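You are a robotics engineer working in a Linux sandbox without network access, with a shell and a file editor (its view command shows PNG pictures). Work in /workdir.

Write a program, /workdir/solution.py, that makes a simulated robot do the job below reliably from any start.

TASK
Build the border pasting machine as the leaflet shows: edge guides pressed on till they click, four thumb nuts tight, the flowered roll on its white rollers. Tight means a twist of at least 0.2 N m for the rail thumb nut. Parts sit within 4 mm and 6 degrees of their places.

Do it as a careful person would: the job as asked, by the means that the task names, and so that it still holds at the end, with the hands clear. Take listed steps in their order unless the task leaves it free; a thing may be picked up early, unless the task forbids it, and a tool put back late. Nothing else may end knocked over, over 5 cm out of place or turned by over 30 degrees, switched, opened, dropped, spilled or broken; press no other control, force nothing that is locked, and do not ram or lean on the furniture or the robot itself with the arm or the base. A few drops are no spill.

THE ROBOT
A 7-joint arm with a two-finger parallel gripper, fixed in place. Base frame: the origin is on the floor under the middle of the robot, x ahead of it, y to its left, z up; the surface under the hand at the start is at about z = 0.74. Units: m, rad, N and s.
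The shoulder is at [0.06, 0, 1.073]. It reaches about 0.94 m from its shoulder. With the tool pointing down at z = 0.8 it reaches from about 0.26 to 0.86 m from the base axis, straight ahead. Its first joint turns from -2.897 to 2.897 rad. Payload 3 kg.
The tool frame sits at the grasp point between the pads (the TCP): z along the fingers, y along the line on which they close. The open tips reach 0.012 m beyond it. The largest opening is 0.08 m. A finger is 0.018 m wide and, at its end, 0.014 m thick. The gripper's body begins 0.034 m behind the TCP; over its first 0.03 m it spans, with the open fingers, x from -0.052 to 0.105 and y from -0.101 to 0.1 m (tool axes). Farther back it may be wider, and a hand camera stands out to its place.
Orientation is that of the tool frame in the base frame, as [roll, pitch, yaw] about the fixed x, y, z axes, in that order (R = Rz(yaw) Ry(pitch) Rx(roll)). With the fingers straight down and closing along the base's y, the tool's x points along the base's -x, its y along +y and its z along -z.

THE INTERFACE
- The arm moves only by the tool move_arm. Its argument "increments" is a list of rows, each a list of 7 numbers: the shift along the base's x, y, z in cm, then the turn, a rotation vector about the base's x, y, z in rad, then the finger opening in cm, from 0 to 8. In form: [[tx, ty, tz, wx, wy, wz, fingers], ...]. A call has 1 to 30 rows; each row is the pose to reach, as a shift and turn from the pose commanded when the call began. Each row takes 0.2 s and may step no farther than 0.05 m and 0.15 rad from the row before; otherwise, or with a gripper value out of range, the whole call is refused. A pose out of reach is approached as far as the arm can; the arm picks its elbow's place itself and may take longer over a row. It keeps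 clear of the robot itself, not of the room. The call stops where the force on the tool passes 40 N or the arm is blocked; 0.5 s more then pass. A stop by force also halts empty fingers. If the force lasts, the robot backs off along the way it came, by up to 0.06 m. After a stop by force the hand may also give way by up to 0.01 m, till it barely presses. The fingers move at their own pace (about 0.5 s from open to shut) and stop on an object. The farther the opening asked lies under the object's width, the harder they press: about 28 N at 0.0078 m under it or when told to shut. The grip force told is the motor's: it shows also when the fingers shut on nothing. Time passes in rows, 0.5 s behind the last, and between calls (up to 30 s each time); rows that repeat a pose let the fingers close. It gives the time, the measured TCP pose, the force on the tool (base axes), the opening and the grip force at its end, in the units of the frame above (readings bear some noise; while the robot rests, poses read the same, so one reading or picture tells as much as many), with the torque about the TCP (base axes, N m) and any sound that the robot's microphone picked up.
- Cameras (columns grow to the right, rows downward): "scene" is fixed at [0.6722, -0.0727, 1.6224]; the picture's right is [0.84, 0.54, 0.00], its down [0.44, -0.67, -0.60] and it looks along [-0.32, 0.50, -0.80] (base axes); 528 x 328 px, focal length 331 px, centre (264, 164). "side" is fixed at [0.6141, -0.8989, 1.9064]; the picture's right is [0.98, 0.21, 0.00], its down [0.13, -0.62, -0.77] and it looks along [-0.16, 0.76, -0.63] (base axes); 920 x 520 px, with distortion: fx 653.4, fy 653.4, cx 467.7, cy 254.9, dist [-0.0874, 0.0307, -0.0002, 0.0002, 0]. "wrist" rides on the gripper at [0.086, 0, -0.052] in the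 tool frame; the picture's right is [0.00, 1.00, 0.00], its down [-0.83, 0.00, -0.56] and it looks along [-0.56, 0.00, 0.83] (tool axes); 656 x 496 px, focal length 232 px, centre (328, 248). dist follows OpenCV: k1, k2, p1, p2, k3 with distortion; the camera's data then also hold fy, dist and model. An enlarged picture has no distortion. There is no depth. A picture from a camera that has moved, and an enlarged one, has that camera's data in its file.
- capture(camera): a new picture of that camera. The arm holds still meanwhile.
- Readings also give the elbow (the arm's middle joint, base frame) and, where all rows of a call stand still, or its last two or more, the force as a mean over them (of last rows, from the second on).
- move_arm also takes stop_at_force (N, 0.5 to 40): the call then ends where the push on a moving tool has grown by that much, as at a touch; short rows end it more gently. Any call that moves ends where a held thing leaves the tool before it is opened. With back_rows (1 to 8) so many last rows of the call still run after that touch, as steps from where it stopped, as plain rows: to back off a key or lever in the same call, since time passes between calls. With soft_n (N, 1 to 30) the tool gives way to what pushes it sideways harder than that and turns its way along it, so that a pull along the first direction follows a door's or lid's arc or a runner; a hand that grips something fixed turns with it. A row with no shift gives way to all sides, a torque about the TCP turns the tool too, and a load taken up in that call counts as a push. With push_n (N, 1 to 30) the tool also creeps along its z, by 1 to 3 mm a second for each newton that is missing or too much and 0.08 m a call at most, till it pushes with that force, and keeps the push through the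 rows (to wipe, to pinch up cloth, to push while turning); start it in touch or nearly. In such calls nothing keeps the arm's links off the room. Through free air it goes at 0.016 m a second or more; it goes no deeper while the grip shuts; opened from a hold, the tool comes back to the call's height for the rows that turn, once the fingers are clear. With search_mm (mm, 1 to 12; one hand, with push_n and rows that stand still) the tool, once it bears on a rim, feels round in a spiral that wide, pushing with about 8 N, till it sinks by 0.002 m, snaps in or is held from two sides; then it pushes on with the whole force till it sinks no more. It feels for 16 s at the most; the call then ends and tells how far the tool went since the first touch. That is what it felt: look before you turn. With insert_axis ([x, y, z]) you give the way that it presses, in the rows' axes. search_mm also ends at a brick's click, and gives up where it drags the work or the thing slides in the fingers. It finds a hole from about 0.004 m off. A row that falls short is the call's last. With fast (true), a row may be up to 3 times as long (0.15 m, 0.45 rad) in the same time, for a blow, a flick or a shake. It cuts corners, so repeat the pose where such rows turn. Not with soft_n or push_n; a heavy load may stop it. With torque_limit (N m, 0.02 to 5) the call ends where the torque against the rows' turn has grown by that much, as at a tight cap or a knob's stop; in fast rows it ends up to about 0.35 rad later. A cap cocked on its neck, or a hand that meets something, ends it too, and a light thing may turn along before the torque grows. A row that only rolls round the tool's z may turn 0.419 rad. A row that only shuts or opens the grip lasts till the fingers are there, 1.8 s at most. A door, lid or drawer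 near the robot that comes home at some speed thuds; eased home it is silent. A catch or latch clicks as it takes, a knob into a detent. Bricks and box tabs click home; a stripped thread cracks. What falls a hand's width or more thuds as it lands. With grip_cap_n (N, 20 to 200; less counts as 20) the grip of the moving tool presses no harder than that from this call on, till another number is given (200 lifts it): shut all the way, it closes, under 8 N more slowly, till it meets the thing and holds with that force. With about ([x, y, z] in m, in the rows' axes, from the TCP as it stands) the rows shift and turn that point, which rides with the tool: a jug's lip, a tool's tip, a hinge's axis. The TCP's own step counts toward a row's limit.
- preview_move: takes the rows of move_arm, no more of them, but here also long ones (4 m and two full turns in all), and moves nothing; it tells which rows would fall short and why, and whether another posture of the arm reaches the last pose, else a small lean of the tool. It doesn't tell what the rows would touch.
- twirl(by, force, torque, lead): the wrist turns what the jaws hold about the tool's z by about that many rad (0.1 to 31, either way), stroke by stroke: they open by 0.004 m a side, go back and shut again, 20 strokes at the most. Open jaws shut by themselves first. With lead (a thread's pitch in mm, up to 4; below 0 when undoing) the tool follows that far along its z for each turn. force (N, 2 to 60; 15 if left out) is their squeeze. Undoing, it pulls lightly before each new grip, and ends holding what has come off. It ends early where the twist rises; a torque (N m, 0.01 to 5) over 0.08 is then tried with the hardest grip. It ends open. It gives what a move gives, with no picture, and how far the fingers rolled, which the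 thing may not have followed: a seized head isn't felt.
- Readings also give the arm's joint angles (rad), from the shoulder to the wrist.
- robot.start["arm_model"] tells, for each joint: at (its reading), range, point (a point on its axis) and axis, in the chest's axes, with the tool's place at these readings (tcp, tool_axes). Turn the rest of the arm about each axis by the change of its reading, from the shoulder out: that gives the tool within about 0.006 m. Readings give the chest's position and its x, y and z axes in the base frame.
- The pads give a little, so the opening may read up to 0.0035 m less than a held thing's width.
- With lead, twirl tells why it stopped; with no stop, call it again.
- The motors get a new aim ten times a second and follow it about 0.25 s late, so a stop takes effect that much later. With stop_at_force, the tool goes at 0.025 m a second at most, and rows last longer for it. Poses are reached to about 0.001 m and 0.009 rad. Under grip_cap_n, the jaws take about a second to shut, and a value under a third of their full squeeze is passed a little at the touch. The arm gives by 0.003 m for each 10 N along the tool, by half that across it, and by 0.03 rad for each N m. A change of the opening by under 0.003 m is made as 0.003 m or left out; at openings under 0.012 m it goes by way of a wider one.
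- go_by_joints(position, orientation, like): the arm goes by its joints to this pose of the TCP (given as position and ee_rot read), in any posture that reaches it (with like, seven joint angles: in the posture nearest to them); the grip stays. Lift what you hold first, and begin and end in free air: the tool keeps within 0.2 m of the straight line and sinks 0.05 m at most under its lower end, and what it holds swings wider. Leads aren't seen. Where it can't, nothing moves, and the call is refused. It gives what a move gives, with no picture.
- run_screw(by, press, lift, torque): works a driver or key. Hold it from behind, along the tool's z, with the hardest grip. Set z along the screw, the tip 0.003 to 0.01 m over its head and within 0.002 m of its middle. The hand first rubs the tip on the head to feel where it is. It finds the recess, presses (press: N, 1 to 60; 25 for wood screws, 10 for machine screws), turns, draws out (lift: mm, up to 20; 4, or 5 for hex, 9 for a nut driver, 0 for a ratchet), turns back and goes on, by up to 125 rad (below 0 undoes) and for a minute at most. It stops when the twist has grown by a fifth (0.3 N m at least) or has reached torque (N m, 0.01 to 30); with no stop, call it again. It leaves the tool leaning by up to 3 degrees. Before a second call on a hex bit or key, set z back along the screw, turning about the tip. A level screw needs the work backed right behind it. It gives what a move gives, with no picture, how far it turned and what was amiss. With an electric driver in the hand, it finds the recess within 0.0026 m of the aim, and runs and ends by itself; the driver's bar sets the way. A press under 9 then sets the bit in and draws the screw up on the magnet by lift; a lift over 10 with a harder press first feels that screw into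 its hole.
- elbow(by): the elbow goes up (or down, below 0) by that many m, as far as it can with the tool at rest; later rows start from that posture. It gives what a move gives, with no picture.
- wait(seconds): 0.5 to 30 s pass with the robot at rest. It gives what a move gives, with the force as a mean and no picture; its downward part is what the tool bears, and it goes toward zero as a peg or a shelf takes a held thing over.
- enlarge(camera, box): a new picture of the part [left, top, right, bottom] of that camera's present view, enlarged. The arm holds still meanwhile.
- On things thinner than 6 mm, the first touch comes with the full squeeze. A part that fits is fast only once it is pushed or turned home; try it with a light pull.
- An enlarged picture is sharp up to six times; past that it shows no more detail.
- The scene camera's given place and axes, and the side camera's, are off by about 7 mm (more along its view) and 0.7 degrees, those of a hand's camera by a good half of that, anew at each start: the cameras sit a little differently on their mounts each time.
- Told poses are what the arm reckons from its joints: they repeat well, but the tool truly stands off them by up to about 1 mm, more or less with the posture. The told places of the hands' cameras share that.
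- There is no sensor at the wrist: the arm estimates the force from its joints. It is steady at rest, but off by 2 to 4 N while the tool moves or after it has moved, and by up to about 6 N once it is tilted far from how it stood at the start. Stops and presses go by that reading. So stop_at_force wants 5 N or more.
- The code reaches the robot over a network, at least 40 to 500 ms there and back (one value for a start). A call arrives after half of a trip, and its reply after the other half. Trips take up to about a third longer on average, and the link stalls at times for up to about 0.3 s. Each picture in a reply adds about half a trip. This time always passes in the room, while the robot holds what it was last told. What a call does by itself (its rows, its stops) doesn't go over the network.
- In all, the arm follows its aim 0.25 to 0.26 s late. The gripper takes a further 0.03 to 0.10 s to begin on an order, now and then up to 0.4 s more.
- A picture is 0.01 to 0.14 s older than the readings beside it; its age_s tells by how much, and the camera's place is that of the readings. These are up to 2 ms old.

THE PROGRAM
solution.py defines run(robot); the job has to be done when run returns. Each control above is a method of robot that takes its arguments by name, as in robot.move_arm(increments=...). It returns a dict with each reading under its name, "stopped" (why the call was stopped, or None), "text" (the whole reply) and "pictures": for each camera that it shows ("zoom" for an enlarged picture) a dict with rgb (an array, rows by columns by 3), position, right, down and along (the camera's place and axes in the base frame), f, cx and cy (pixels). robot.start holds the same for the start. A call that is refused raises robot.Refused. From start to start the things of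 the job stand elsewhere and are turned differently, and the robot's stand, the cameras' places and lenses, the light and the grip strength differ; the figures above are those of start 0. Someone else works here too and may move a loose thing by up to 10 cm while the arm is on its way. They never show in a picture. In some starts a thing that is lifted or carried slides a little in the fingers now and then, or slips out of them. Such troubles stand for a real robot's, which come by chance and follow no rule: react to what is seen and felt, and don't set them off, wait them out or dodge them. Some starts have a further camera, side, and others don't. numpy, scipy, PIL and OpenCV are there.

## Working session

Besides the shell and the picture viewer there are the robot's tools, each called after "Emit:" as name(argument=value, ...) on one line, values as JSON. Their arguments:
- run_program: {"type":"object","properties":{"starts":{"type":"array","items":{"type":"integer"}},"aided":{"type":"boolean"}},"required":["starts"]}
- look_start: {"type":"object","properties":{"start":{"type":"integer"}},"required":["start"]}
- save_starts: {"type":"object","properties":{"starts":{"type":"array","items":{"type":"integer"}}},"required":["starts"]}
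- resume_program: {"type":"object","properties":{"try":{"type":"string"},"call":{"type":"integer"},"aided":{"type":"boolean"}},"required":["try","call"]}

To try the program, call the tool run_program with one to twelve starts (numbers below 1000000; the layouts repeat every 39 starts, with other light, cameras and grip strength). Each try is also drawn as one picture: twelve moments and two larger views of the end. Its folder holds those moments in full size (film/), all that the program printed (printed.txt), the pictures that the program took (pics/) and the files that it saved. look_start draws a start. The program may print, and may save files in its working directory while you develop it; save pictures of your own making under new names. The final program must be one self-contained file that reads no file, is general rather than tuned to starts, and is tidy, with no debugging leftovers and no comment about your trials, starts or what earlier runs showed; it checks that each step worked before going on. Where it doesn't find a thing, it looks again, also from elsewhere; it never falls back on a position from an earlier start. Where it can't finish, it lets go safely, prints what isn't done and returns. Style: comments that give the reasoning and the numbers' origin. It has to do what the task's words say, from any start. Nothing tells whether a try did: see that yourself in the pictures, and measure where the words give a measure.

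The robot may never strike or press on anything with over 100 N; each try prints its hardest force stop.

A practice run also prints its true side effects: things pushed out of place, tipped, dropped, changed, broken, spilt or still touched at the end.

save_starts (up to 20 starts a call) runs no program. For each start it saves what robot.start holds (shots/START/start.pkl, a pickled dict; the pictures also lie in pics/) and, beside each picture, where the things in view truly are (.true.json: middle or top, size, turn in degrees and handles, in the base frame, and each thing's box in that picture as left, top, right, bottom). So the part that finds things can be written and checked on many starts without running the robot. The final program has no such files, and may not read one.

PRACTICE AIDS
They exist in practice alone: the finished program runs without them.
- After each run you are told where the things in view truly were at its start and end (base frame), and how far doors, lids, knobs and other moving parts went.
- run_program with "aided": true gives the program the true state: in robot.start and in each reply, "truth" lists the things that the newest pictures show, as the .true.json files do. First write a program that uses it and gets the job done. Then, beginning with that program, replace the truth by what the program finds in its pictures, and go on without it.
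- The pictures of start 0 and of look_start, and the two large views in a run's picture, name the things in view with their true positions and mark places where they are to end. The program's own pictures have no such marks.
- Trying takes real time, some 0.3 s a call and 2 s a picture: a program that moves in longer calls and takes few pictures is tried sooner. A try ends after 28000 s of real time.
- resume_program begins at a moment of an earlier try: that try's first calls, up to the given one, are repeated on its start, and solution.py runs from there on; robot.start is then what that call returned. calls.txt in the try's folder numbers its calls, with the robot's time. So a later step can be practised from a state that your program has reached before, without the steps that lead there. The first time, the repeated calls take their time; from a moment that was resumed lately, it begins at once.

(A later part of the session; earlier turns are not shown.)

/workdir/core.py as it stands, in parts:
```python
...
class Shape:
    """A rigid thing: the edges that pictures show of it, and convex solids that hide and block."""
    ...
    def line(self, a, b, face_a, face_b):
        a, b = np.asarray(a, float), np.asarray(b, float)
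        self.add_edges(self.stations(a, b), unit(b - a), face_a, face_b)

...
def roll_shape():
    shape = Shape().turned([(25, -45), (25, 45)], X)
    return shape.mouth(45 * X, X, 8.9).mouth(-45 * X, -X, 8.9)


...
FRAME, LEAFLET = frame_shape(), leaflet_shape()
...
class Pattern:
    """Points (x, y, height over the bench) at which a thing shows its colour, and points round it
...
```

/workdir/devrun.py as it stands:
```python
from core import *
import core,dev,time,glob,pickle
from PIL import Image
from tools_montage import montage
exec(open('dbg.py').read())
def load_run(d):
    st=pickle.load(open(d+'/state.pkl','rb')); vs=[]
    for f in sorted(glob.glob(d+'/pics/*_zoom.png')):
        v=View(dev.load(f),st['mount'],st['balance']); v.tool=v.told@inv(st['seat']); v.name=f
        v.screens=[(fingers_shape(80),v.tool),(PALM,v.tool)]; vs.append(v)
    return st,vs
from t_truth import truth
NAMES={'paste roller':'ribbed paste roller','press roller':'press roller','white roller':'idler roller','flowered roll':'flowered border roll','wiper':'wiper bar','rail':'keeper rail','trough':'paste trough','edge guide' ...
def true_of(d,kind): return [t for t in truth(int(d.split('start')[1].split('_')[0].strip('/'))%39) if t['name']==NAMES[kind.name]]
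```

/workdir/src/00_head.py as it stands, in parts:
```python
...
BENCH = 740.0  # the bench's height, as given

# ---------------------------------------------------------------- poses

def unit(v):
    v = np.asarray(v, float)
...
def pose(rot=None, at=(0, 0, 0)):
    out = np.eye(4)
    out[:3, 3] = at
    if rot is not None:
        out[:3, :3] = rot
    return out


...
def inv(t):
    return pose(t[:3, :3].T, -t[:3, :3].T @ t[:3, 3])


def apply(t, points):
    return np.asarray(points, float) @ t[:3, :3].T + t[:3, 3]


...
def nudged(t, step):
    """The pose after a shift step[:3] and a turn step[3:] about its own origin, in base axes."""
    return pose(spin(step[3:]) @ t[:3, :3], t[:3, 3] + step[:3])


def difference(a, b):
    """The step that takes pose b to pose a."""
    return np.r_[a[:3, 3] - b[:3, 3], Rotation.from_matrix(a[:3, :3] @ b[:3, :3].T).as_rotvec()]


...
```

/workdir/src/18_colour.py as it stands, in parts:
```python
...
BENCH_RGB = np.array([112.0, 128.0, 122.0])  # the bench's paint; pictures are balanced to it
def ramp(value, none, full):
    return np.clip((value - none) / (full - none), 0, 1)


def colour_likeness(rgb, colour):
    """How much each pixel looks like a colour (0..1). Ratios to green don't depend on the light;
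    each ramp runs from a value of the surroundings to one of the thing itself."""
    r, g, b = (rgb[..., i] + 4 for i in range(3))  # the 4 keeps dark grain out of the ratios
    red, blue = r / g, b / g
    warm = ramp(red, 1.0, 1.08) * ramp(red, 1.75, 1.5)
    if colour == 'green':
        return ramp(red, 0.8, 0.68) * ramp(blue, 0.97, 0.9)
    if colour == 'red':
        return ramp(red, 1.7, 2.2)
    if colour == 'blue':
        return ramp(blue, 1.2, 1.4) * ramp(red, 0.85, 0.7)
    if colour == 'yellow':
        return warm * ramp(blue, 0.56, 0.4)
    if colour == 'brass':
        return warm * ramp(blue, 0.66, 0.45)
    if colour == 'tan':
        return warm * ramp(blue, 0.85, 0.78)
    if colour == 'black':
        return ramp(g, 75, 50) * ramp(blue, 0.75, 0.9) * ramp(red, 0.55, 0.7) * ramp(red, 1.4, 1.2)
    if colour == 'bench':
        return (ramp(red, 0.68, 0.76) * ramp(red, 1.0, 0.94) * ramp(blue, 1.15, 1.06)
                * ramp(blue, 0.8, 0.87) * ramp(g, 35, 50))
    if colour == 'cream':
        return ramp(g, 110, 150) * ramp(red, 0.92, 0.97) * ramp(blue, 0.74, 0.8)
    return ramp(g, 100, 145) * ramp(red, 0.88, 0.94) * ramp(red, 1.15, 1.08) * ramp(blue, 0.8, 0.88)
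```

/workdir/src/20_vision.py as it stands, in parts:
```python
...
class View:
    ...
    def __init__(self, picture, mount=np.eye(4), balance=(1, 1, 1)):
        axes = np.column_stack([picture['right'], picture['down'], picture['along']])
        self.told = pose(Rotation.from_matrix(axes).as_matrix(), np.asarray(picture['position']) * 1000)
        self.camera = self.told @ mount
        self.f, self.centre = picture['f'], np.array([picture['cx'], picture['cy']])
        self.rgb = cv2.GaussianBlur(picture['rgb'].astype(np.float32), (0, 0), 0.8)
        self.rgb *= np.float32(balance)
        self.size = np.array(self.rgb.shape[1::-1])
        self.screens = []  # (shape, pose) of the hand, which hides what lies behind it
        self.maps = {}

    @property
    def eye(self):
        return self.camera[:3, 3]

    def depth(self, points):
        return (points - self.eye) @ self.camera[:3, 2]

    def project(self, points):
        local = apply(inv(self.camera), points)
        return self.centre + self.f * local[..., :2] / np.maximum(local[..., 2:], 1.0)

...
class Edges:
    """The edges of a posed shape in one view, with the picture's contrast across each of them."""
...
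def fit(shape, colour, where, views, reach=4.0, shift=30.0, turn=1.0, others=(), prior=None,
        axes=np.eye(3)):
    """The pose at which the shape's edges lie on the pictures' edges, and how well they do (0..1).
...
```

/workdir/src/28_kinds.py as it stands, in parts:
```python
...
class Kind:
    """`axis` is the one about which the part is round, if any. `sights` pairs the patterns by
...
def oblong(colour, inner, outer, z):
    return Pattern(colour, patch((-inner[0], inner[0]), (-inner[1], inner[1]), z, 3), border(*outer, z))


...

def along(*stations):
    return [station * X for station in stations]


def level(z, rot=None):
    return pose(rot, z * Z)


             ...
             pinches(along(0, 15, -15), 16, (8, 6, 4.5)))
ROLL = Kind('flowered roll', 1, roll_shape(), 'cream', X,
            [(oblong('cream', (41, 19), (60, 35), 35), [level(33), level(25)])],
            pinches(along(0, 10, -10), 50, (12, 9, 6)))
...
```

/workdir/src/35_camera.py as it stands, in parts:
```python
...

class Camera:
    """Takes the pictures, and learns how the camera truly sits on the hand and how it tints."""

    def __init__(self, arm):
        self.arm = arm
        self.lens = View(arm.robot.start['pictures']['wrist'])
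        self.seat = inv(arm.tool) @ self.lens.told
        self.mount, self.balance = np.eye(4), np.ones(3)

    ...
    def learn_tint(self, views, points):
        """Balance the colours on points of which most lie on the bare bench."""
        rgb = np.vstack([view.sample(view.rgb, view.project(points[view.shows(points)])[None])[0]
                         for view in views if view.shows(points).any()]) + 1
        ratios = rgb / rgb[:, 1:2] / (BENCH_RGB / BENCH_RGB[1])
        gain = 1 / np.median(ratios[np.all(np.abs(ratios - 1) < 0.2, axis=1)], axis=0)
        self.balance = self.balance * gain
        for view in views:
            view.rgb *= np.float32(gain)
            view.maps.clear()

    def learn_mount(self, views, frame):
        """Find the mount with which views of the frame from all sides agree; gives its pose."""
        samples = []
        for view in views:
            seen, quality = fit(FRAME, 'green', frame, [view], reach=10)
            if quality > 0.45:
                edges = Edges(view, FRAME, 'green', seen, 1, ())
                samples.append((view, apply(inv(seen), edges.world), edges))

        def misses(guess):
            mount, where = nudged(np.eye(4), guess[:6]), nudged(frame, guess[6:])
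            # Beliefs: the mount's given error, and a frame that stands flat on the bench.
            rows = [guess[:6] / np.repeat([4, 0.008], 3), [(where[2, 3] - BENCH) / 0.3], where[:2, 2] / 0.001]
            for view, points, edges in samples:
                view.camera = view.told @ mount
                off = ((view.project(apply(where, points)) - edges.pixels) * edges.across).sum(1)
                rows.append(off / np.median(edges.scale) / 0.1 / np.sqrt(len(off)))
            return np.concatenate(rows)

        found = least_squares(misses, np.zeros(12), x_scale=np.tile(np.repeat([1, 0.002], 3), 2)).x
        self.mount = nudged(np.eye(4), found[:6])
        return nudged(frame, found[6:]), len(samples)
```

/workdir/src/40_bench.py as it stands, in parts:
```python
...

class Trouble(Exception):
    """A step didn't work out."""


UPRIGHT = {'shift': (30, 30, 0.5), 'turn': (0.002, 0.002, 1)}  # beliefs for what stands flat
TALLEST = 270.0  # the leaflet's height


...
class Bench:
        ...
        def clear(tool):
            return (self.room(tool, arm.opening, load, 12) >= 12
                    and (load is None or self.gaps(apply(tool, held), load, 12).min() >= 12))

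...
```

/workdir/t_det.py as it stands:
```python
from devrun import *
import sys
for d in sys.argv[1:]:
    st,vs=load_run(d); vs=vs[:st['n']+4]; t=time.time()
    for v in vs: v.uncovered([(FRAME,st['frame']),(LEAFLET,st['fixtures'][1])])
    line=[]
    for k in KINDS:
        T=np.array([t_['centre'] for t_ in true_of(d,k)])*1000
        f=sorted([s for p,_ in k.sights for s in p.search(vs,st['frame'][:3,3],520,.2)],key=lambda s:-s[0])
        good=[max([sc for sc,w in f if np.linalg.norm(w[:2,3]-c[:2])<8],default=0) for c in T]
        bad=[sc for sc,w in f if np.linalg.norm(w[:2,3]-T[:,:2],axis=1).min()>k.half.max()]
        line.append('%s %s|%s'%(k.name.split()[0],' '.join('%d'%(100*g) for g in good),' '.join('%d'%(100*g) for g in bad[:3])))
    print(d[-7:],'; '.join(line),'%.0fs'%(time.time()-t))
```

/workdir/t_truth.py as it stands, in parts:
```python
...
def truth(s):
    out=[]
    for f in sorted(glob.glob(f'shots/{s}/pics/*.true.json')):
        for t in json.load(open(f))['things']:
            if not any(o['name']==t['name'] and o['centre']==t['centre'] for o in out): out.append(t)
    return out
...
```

View /workdir/v/a1.png

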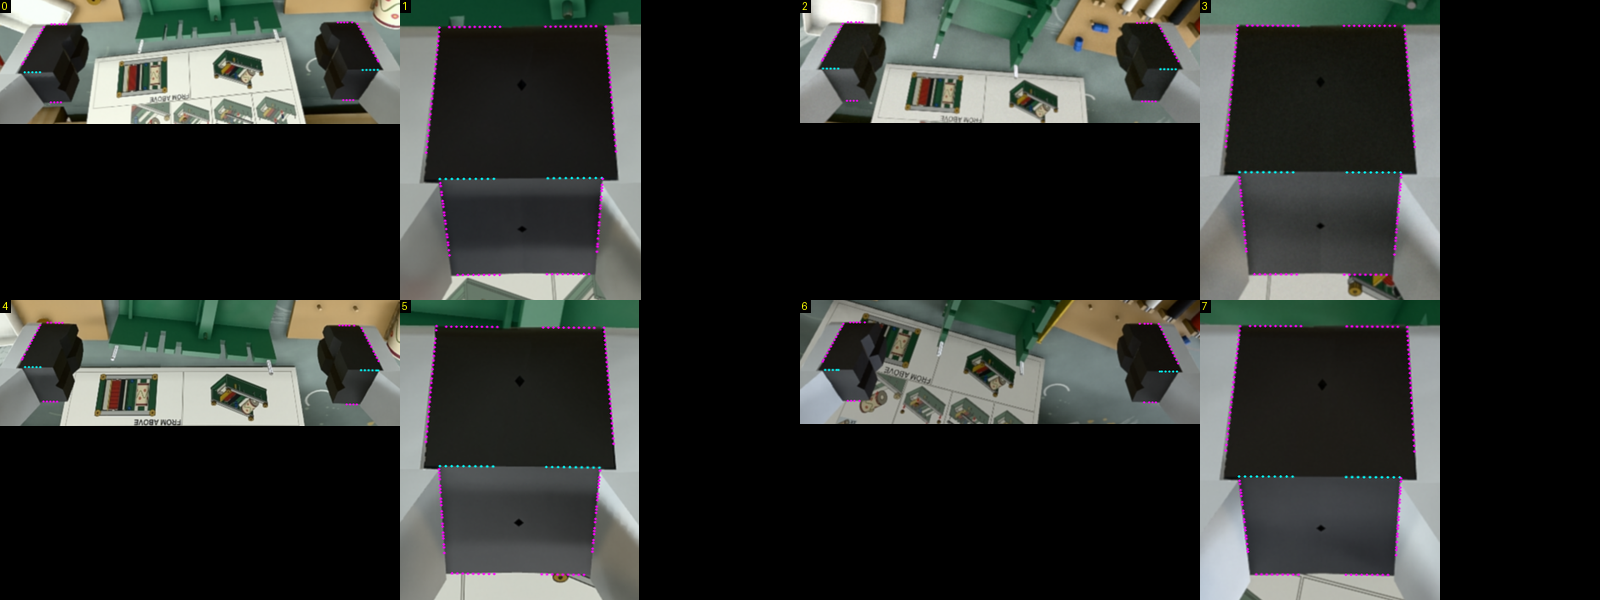

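```bash
cd /workdir
python - <<'E'
s=open('/workdir/src/18_colour.py').read()
a=s.index("    if colour == 'green'")
s=s[:a]+'''    if colour == 'green':
        return ramp(red, 0.8, 0.68) * ramp(blue, 0.97, 0.9)
    if colour == 'red':
        return ramp(red, 1.7, 2.2) * ramp(blue, 1.2, 1.0)
    if colour == 'purple':
        return ramp(red, 1.2, 1.6) * ramp(blue, 1.0, 1.2)
    if colour == 'blue':
        return ramp(blue, 1.15, 1.4) * ramp(red, 0.95, 0.78)
    if colour == 'yellow':
        return warm * ramp(blue, 0.56, 0.4)
    if colour == 'brass':
        return warm * ramp(blue, 0.62, 0.45)
    if colour == 'tan':
        return warm * ramp(blue, 0.85, 0.78)
    if colour == 'black':
        return ramp(g, 85, 60) * ramp(blue, 0.75, 0.9) * ramp(red, 0.65, 0.8) * ramp(red, 1.2, 1.05)
    return ramp(g, 90, 130) * ramp(red, 0.89, 0.95) * ramp(red, 1.15, 1.08) * ramp(blue, 0.74, 0.82)
'''
open('/workdir/src/18_colour.py','w').write(s)

s=open('/workdir/src/20_vision.py').read()
s=s.replace('''        self.rgb *= np.float32(balance)
        self.size = np.array(self.rgb.shape[1::-1])
        self.screens = []  # (shape, pose) of the hand, which hides what lies behind it
        self.maps = {}
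''','''        self.size = np.array(self.rgb.shape[1::-1])
        self.screens = []  # (shape, pose) of the hand, which hides what lies behind it
        self.tint(balance)

    def tint(self, gain):
        """Balance the colours, and undo the camera's own exposure where it shows enough bench."""
        self.rgb *= np.float32(gain)
        rgb = self.rgb[::4, ::4] + 1
        bench = np.all(np.abs(rgb / rgb[..., 1:2] - BENCH_RGB / BENCH_RGB[1]) < 0.05, axis=2)
        if bench.mean() > 0.1:
            self.rgb *= np.float32(np.clip(BENCH_RGB[1] / np.median(rgb[bench][:, 1]), 0.75, 1.4))
        self.maps = {}
''')
open('/workdir/src/20_vision.py','w').write(s)

s=open('/workdir/src/28_kinds.py').read()
s=s.replace('''ROLL = Kind('flowered roll', 1, roll_shape(), 'cream', X,
            [(oblong('cream', (41, 19), (60, 35), 35), [level(33), level(25)])],''','''ROLL = Kind('flowered roll', 1, roll_shape(), 'white', X,
            [(bands(33), [level(33)]), (bands(25), [level(25)])],''')
s=s.replace('''def along(*stations)''','''def bands(z):
    """The tops of the two purple bands round the roll, whose axis lies at this height."""
    def arcs(*xs):
        return [(x, y, z + up) for x in xs for y, up in [(0, 24.5), (-5, 24.5), (5, 24.5), (-15, 20), (15, 20)]]
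    return Pattern('purple', np.array(arcs(-39, -38, 38, 39)), np.array(arcs(-49, -30, 30, 49)))


def along(*stations)''')
open('/workdir/src/28_kinds.py','w').write(s)

s=open('/workdir/src/35_camera.py').read()
s=s.replace('''class Camera:''','''def pads_shape():
    """The edges of the black pads that the camera sees with the fingers wide open."""
    shape = Shape(0.5)
    for k in (-1, 1):
        shape.line((9.1, 49.55 * k, -4.5), (9.1, 49.55 * k, 8.5), X, 0.01 * k * Y - X)
        shape.line((8.3, 43 * k, 10.15), (8.3, 48.5 * k, 10.15), X, 0.01 * Z - X)
        shape.line((9.1, 43 * k, -5.65), (9.1, 48 * k, -5.65), X, -Z)
        shape.line((-9, 43 * k, -5.5), (-9, 48 * k, -5.5), -Z, Z - 0.01 * X)
    return shape


class Camera:''')
s=s.replace('''            view.rgb *= np.float32(gain)
            view.maps.clear()
''','''            view.tint(gain)
''')
a=s.index("    def learn_mount")
s=s[:a]+'''    def learn_mount(self, views, frame, pads_view, tool):
        """Find the mount with which the pads lie on the tool and views of the frame from all
        sides agree; gives the frame's pose. The pads fix the camera's place, the frame its turn."""
        def samples(shape, colour, where, view, **beliefs):
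            seen, quality = fit(shape, colour, where, [view], 10, **beliefs)
            seen, quality = fit(shape, colour, seen, [view], 3, **beliefs)
            edges = Edges(view, shape, colour, seen, 1, ())
            return [(view, apply(inv(seen), edges.world), edges)] if quality > 0.4 else []

        def offsets(found, where, mount):
            for view, points, edges in found:
                view.camera = view.told @ mount
                off = ((view.project(apply(where, points)) - edges.pixels) * edges.across).sum(1)
                yield off / np.median(edges.scale) / np.sqrt(len(off))

        def misses(guess):
            mount, where = nudged(np.eye(4), guess[:6]), nudged(frame, guess[6:])
            # Each in its expected error: the mount's given one, the arm's own in a view of the
            # frame, that of the pads' edges, and that of a frame standing flat on the bench.
            return np.r_[guess[:6] / np.repeat([4, 0.008], 3), np.hstack([*offsets(sides, where, mount)]) / 0.2,
                         np.hstack([[], *offsets(pads, tool, mount)]) / 0.01,
                         where[2, 3] - BENCH, where[:2, 2] / 0.002]

        pads_view.screens = []
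        pads = samples(pads_shape(), 'black', tool, pads_view, shift=6, turn=1e-3)
        sides = [found for view in views for found in samples(FRAME, 'green', frame, view)]
        if len(sides) < 2:
            raise Trouble('the frame could not be measured')
        guess = least_squares(misses, np.zeros(12), x_scale=np.tile(np.repeat([1, 0.002], 3), 2)).x
        self.mount = nudged(np.eye(4), guess[:6])
        self.debug = len(pads), len(sides), np.linalg.norm(misses(guess))
        return nudged(frame, guess[6:])
'''
open('/workdir/src/35_camera.py','w').write(s)
s=open('/workdir/src/40_bench.py').read()
s=s.replace('''class Trouble(Exception):
    """A step didn't work out."""


''','')
open('/workdir/src/40_bench.py','w').write(s)
s=open('/workdir/src/00_head.py').read()
s=s.replace('''

# ---------------------------------------------------------------- poses''','''

class Trouble(Exception):
    """A step didn't work out."""


# ---------------------------------------------------------------- poses''')
open('/workdir/src/00_head.py','w').write(s)
E
python build.py && cat > t_cal.py <<'E'
from devrun import *
import sys
for d in sys.argv[1:]:
    st,vs=load_run(d); n,m=st['n'],st['m']
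    for v in vs: v.camera=v.told.copy()
    c=Camera.__new__(Camera); pv=vs[n+m+1]
    F=c.learn_mount(vs[n:n+m]+vs[:1],st['frame'],pv,pv.tool)
    T=[t for t in truth(int(d.split('start')[1])) if 'frame' in t['name']][0]
    sc=[]
    for v in vs[n:n+m]:
        v.camera=v.told@c.mount; sc.append(difference(fit(FRAME,'green',F,[v],3)[0],F))
    print(d[-7:],np.round(c.debug,1),(difference(c.mount,np.eye(4))*[1,1,1,1e3,1e3,1e3]).round(1),(F[:3,3]-np.array(T['centre'])*1000+[0,0,49]).round(1),(F[:2,2]*1e3).round(1),'scatter',(np.abs(sc).max(0)*[1,1,1,1e3,1e3,1e3]).round(1))
    st['mount'],st['frame']=c.mount,F; pickle.dump(st,open(d+'/state.pkl','wb'))
E
python t_cal.py runs/009_start*; python t_det.py runs/009_start*
```

```text
_start1 [1.  5.  4.9] [2.  0.9 9.9 3.2 3.8 2.4] [-0.9  0.   0.7] [-0.3  0.5] scatter [0.4 0.4 0.3 4.9 7.8 2.1]
start13 [1. 5. 6.] [-2.1 -0.5  3.2  2.7  8.2 -2.9] [ 0.5 -0.2 -0.3] [0.6 0.7] scatter [ 0.4  0.5  0.6 12.7  6.5  2.7]
start19 [1.  5.  8.6] [ 0.7 -0.6 -4.5 -9.5 -2.7 -3.2] [ 1.8 -0.1 -0.1] [0.3 0.4] scatter [0.5 0.4 0.6 7.1 9.8 1.3]
start24 [1.  5.  6.7] [ 4.1 -4.2  1.4 -6.7 -8.3  1. ] [-0.1 -1.2 -0.4] [0.5 0.4] scatter [0.2 0.7 0.7 2.3 7.6 1.5]
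start25 [1.  5.  4.1] [-4.5 -0.6 -1.8  4.7 -6.   0.9] [-1.3  0.5  0.1] [-0.1 -0.1] scatter [0.1 0.2 0.2 2.2 3.1 0.7]
start27 [1. 5. 9.] [  3.3  -2.1   5.4  -4.6 -12.2   5.2] [ 0.3 -1.8 -0.3] [-1.   1.4] scatter [1.  0.4 0.5 8.6 4.2 2.3]
_start3 [1.  5.  6.2] [-1.3  2.   2.5  6.8 -5.1  3. ] [-1.8 -0.5 -0.5] [-0.6  1.2] scatter [0.9 0.1 0.5 5.5 2.7 2.1]
start34 [1.  5.  4.3] [-0.9  1.4 -2.8  0.6  5.6 -1.6] [-1.3  0.6  0.2] [0.9 0.3] scatter [0.6 0.2 0.1 2.6 4.5 1.1]
start38 [1.  5.  3.4] [-0.4 -0.9  0.5  0.5  0.3 -3.3] [-0.6  0.4  0.3] [ 0.9 -0.2] scatter [0.2 0.2 0.4 4.4 4.9 1.7]
_start8 [1.  5.  7.2] [  2.1   2.4  -2.2   4.3 -12.3   0.2] [-2.4  0.1  0.1] [0.2 0.1] scatter [0.8 0.5 0.5 4.1 4.7 1.7]
_start1 trough 85|56 56 54; rail 95 93|64 59 59; white 93 94|95 94 93; paste 93|; press 89|62 58 49; flowered 52|36 27 23; wiper 83|55 55 41; edge 98 91|69 45 38; thumb 78 63 85 93|81 58 54 13s
start13 trough 87|63 63 61; rail 95 94|64 63 61; white 93 94|95 94 92; paste 90|; press 77|68 57 46; flowered 0|; wiper 95|50 46 45; edge 94 97|30 27 26; thumb 81 88 88 91|71 65 63 14s
start19 trough 92|49 49 44; rail 93 94|88 87 87; white 93 93|93 93 91; paste 95|; press 81|55 55 54; flowered 45|26 22 21; wiper 86|61 58 51; edge 97 84|68 62 40; thumb 69 86 88 77|53 52 50 13s
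start24 trough 87|47 41 40; rail 95 95|84 83 83; white 93 94|95 95 93; paste 90|; press 75|49 48 48; flowered 35|24 22; wiper 96|85 80 80; edge 98 78|38 33 24; thumb 86 72 83 80|60 54 53 14s
start25 trough 93|49 46 45; rail 94 95|68 67 66; white 94 95|95 94 92; paste 94|; press 84|54 54 53; flowered 30|20 20; wiper 88|65 58 58; edge 98 96|66 64 21; thumb 73 93 72 94|62 58 57 13s
start27 trough 95|49 48 44; rail 94 92|84 84 83; white 94 94|94 94 90; paste 94|; press 75|46 46 44; flowered 22|; wiper 85|76 72 72; edge 93 98|79 76 76; thumb 49 96 63 50|53 52 52 13s
_start3 trough 86|51 50 49; rail 94 93|88 88 88; white 92 95|93 93 90; paste 94|; press 93|71 55 49; flowered 0|; wiper 0|53 42 41; edge 98 98|30 27 21; thumb 71 83 65 97|57 54 53 13s
start34 trough 92|55 55 55; rail 97 95|87 85 82; white 92 94|95 94 94; paste 93|; press 90|75 54 45; flowered 0|27 27 21; wiper 84|54 53 40; edge 98 95|53 37 29; thumb 95 70 92 92|58 48 47 13s
start38 trough 88|66 59 57; rail 94 95|73 71 70; white 94 94|94 94 92; paste 92|; press 75|54 53 50; flowered 0|; wiper 90|70 39 37; edge 78 76|; thumb 71 97 94 98|65 51 50 12s
_start8 trough 90|52 51 50; rail 94 94|81 80 80; white 93 95|94 93 91; paste 92|; press 90|51 50 46; flowered 35|21 20; wiper 85|71 63 48; edge 95 97|49; thumb 88 74 54 89|66 64 49 11s
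```

```bash
cd /workdir && ls && wc -l src/*.py && cat build.py
```

```text
base.py
boards0.npy
body.py
build.py
core.py
dbg.py
dev.py
devrun.py
he0.npy
pics
runs
shots
solution.py
src
start0
t_ba.py
t_board.py
t_board2.py
t_cal.py
t_cloth.py
t_col.py
t_det.py
t_fit.py
t_geom.py
t_pad.py
t_scene.py
t_stats.py
t_truth.py
tools_montage.py
v
x_survey.py
   91 src/00_head.py
  145 src/10_shapes.py
  129 src/15_kit.py
   34 src/18_colour.py
  161 src/20_vision.py
   70 src/25_search.py
   90 src/28_kinds.py
  153 src/30_arm.py
   85 src/35_camera.py
  133 src/40_bench.py
 1091 total
import glob,sys
src=''.join(open(f).read() for f in sorted(glob.glob('/workdir/src/*.py')))
open('/workdir/core.py','w').write(src)
extra=''.join('\n\n'+open(f).read() for f in sys.argv[1:])
open('/workdir/solution.py','w').write(src+extra)
```

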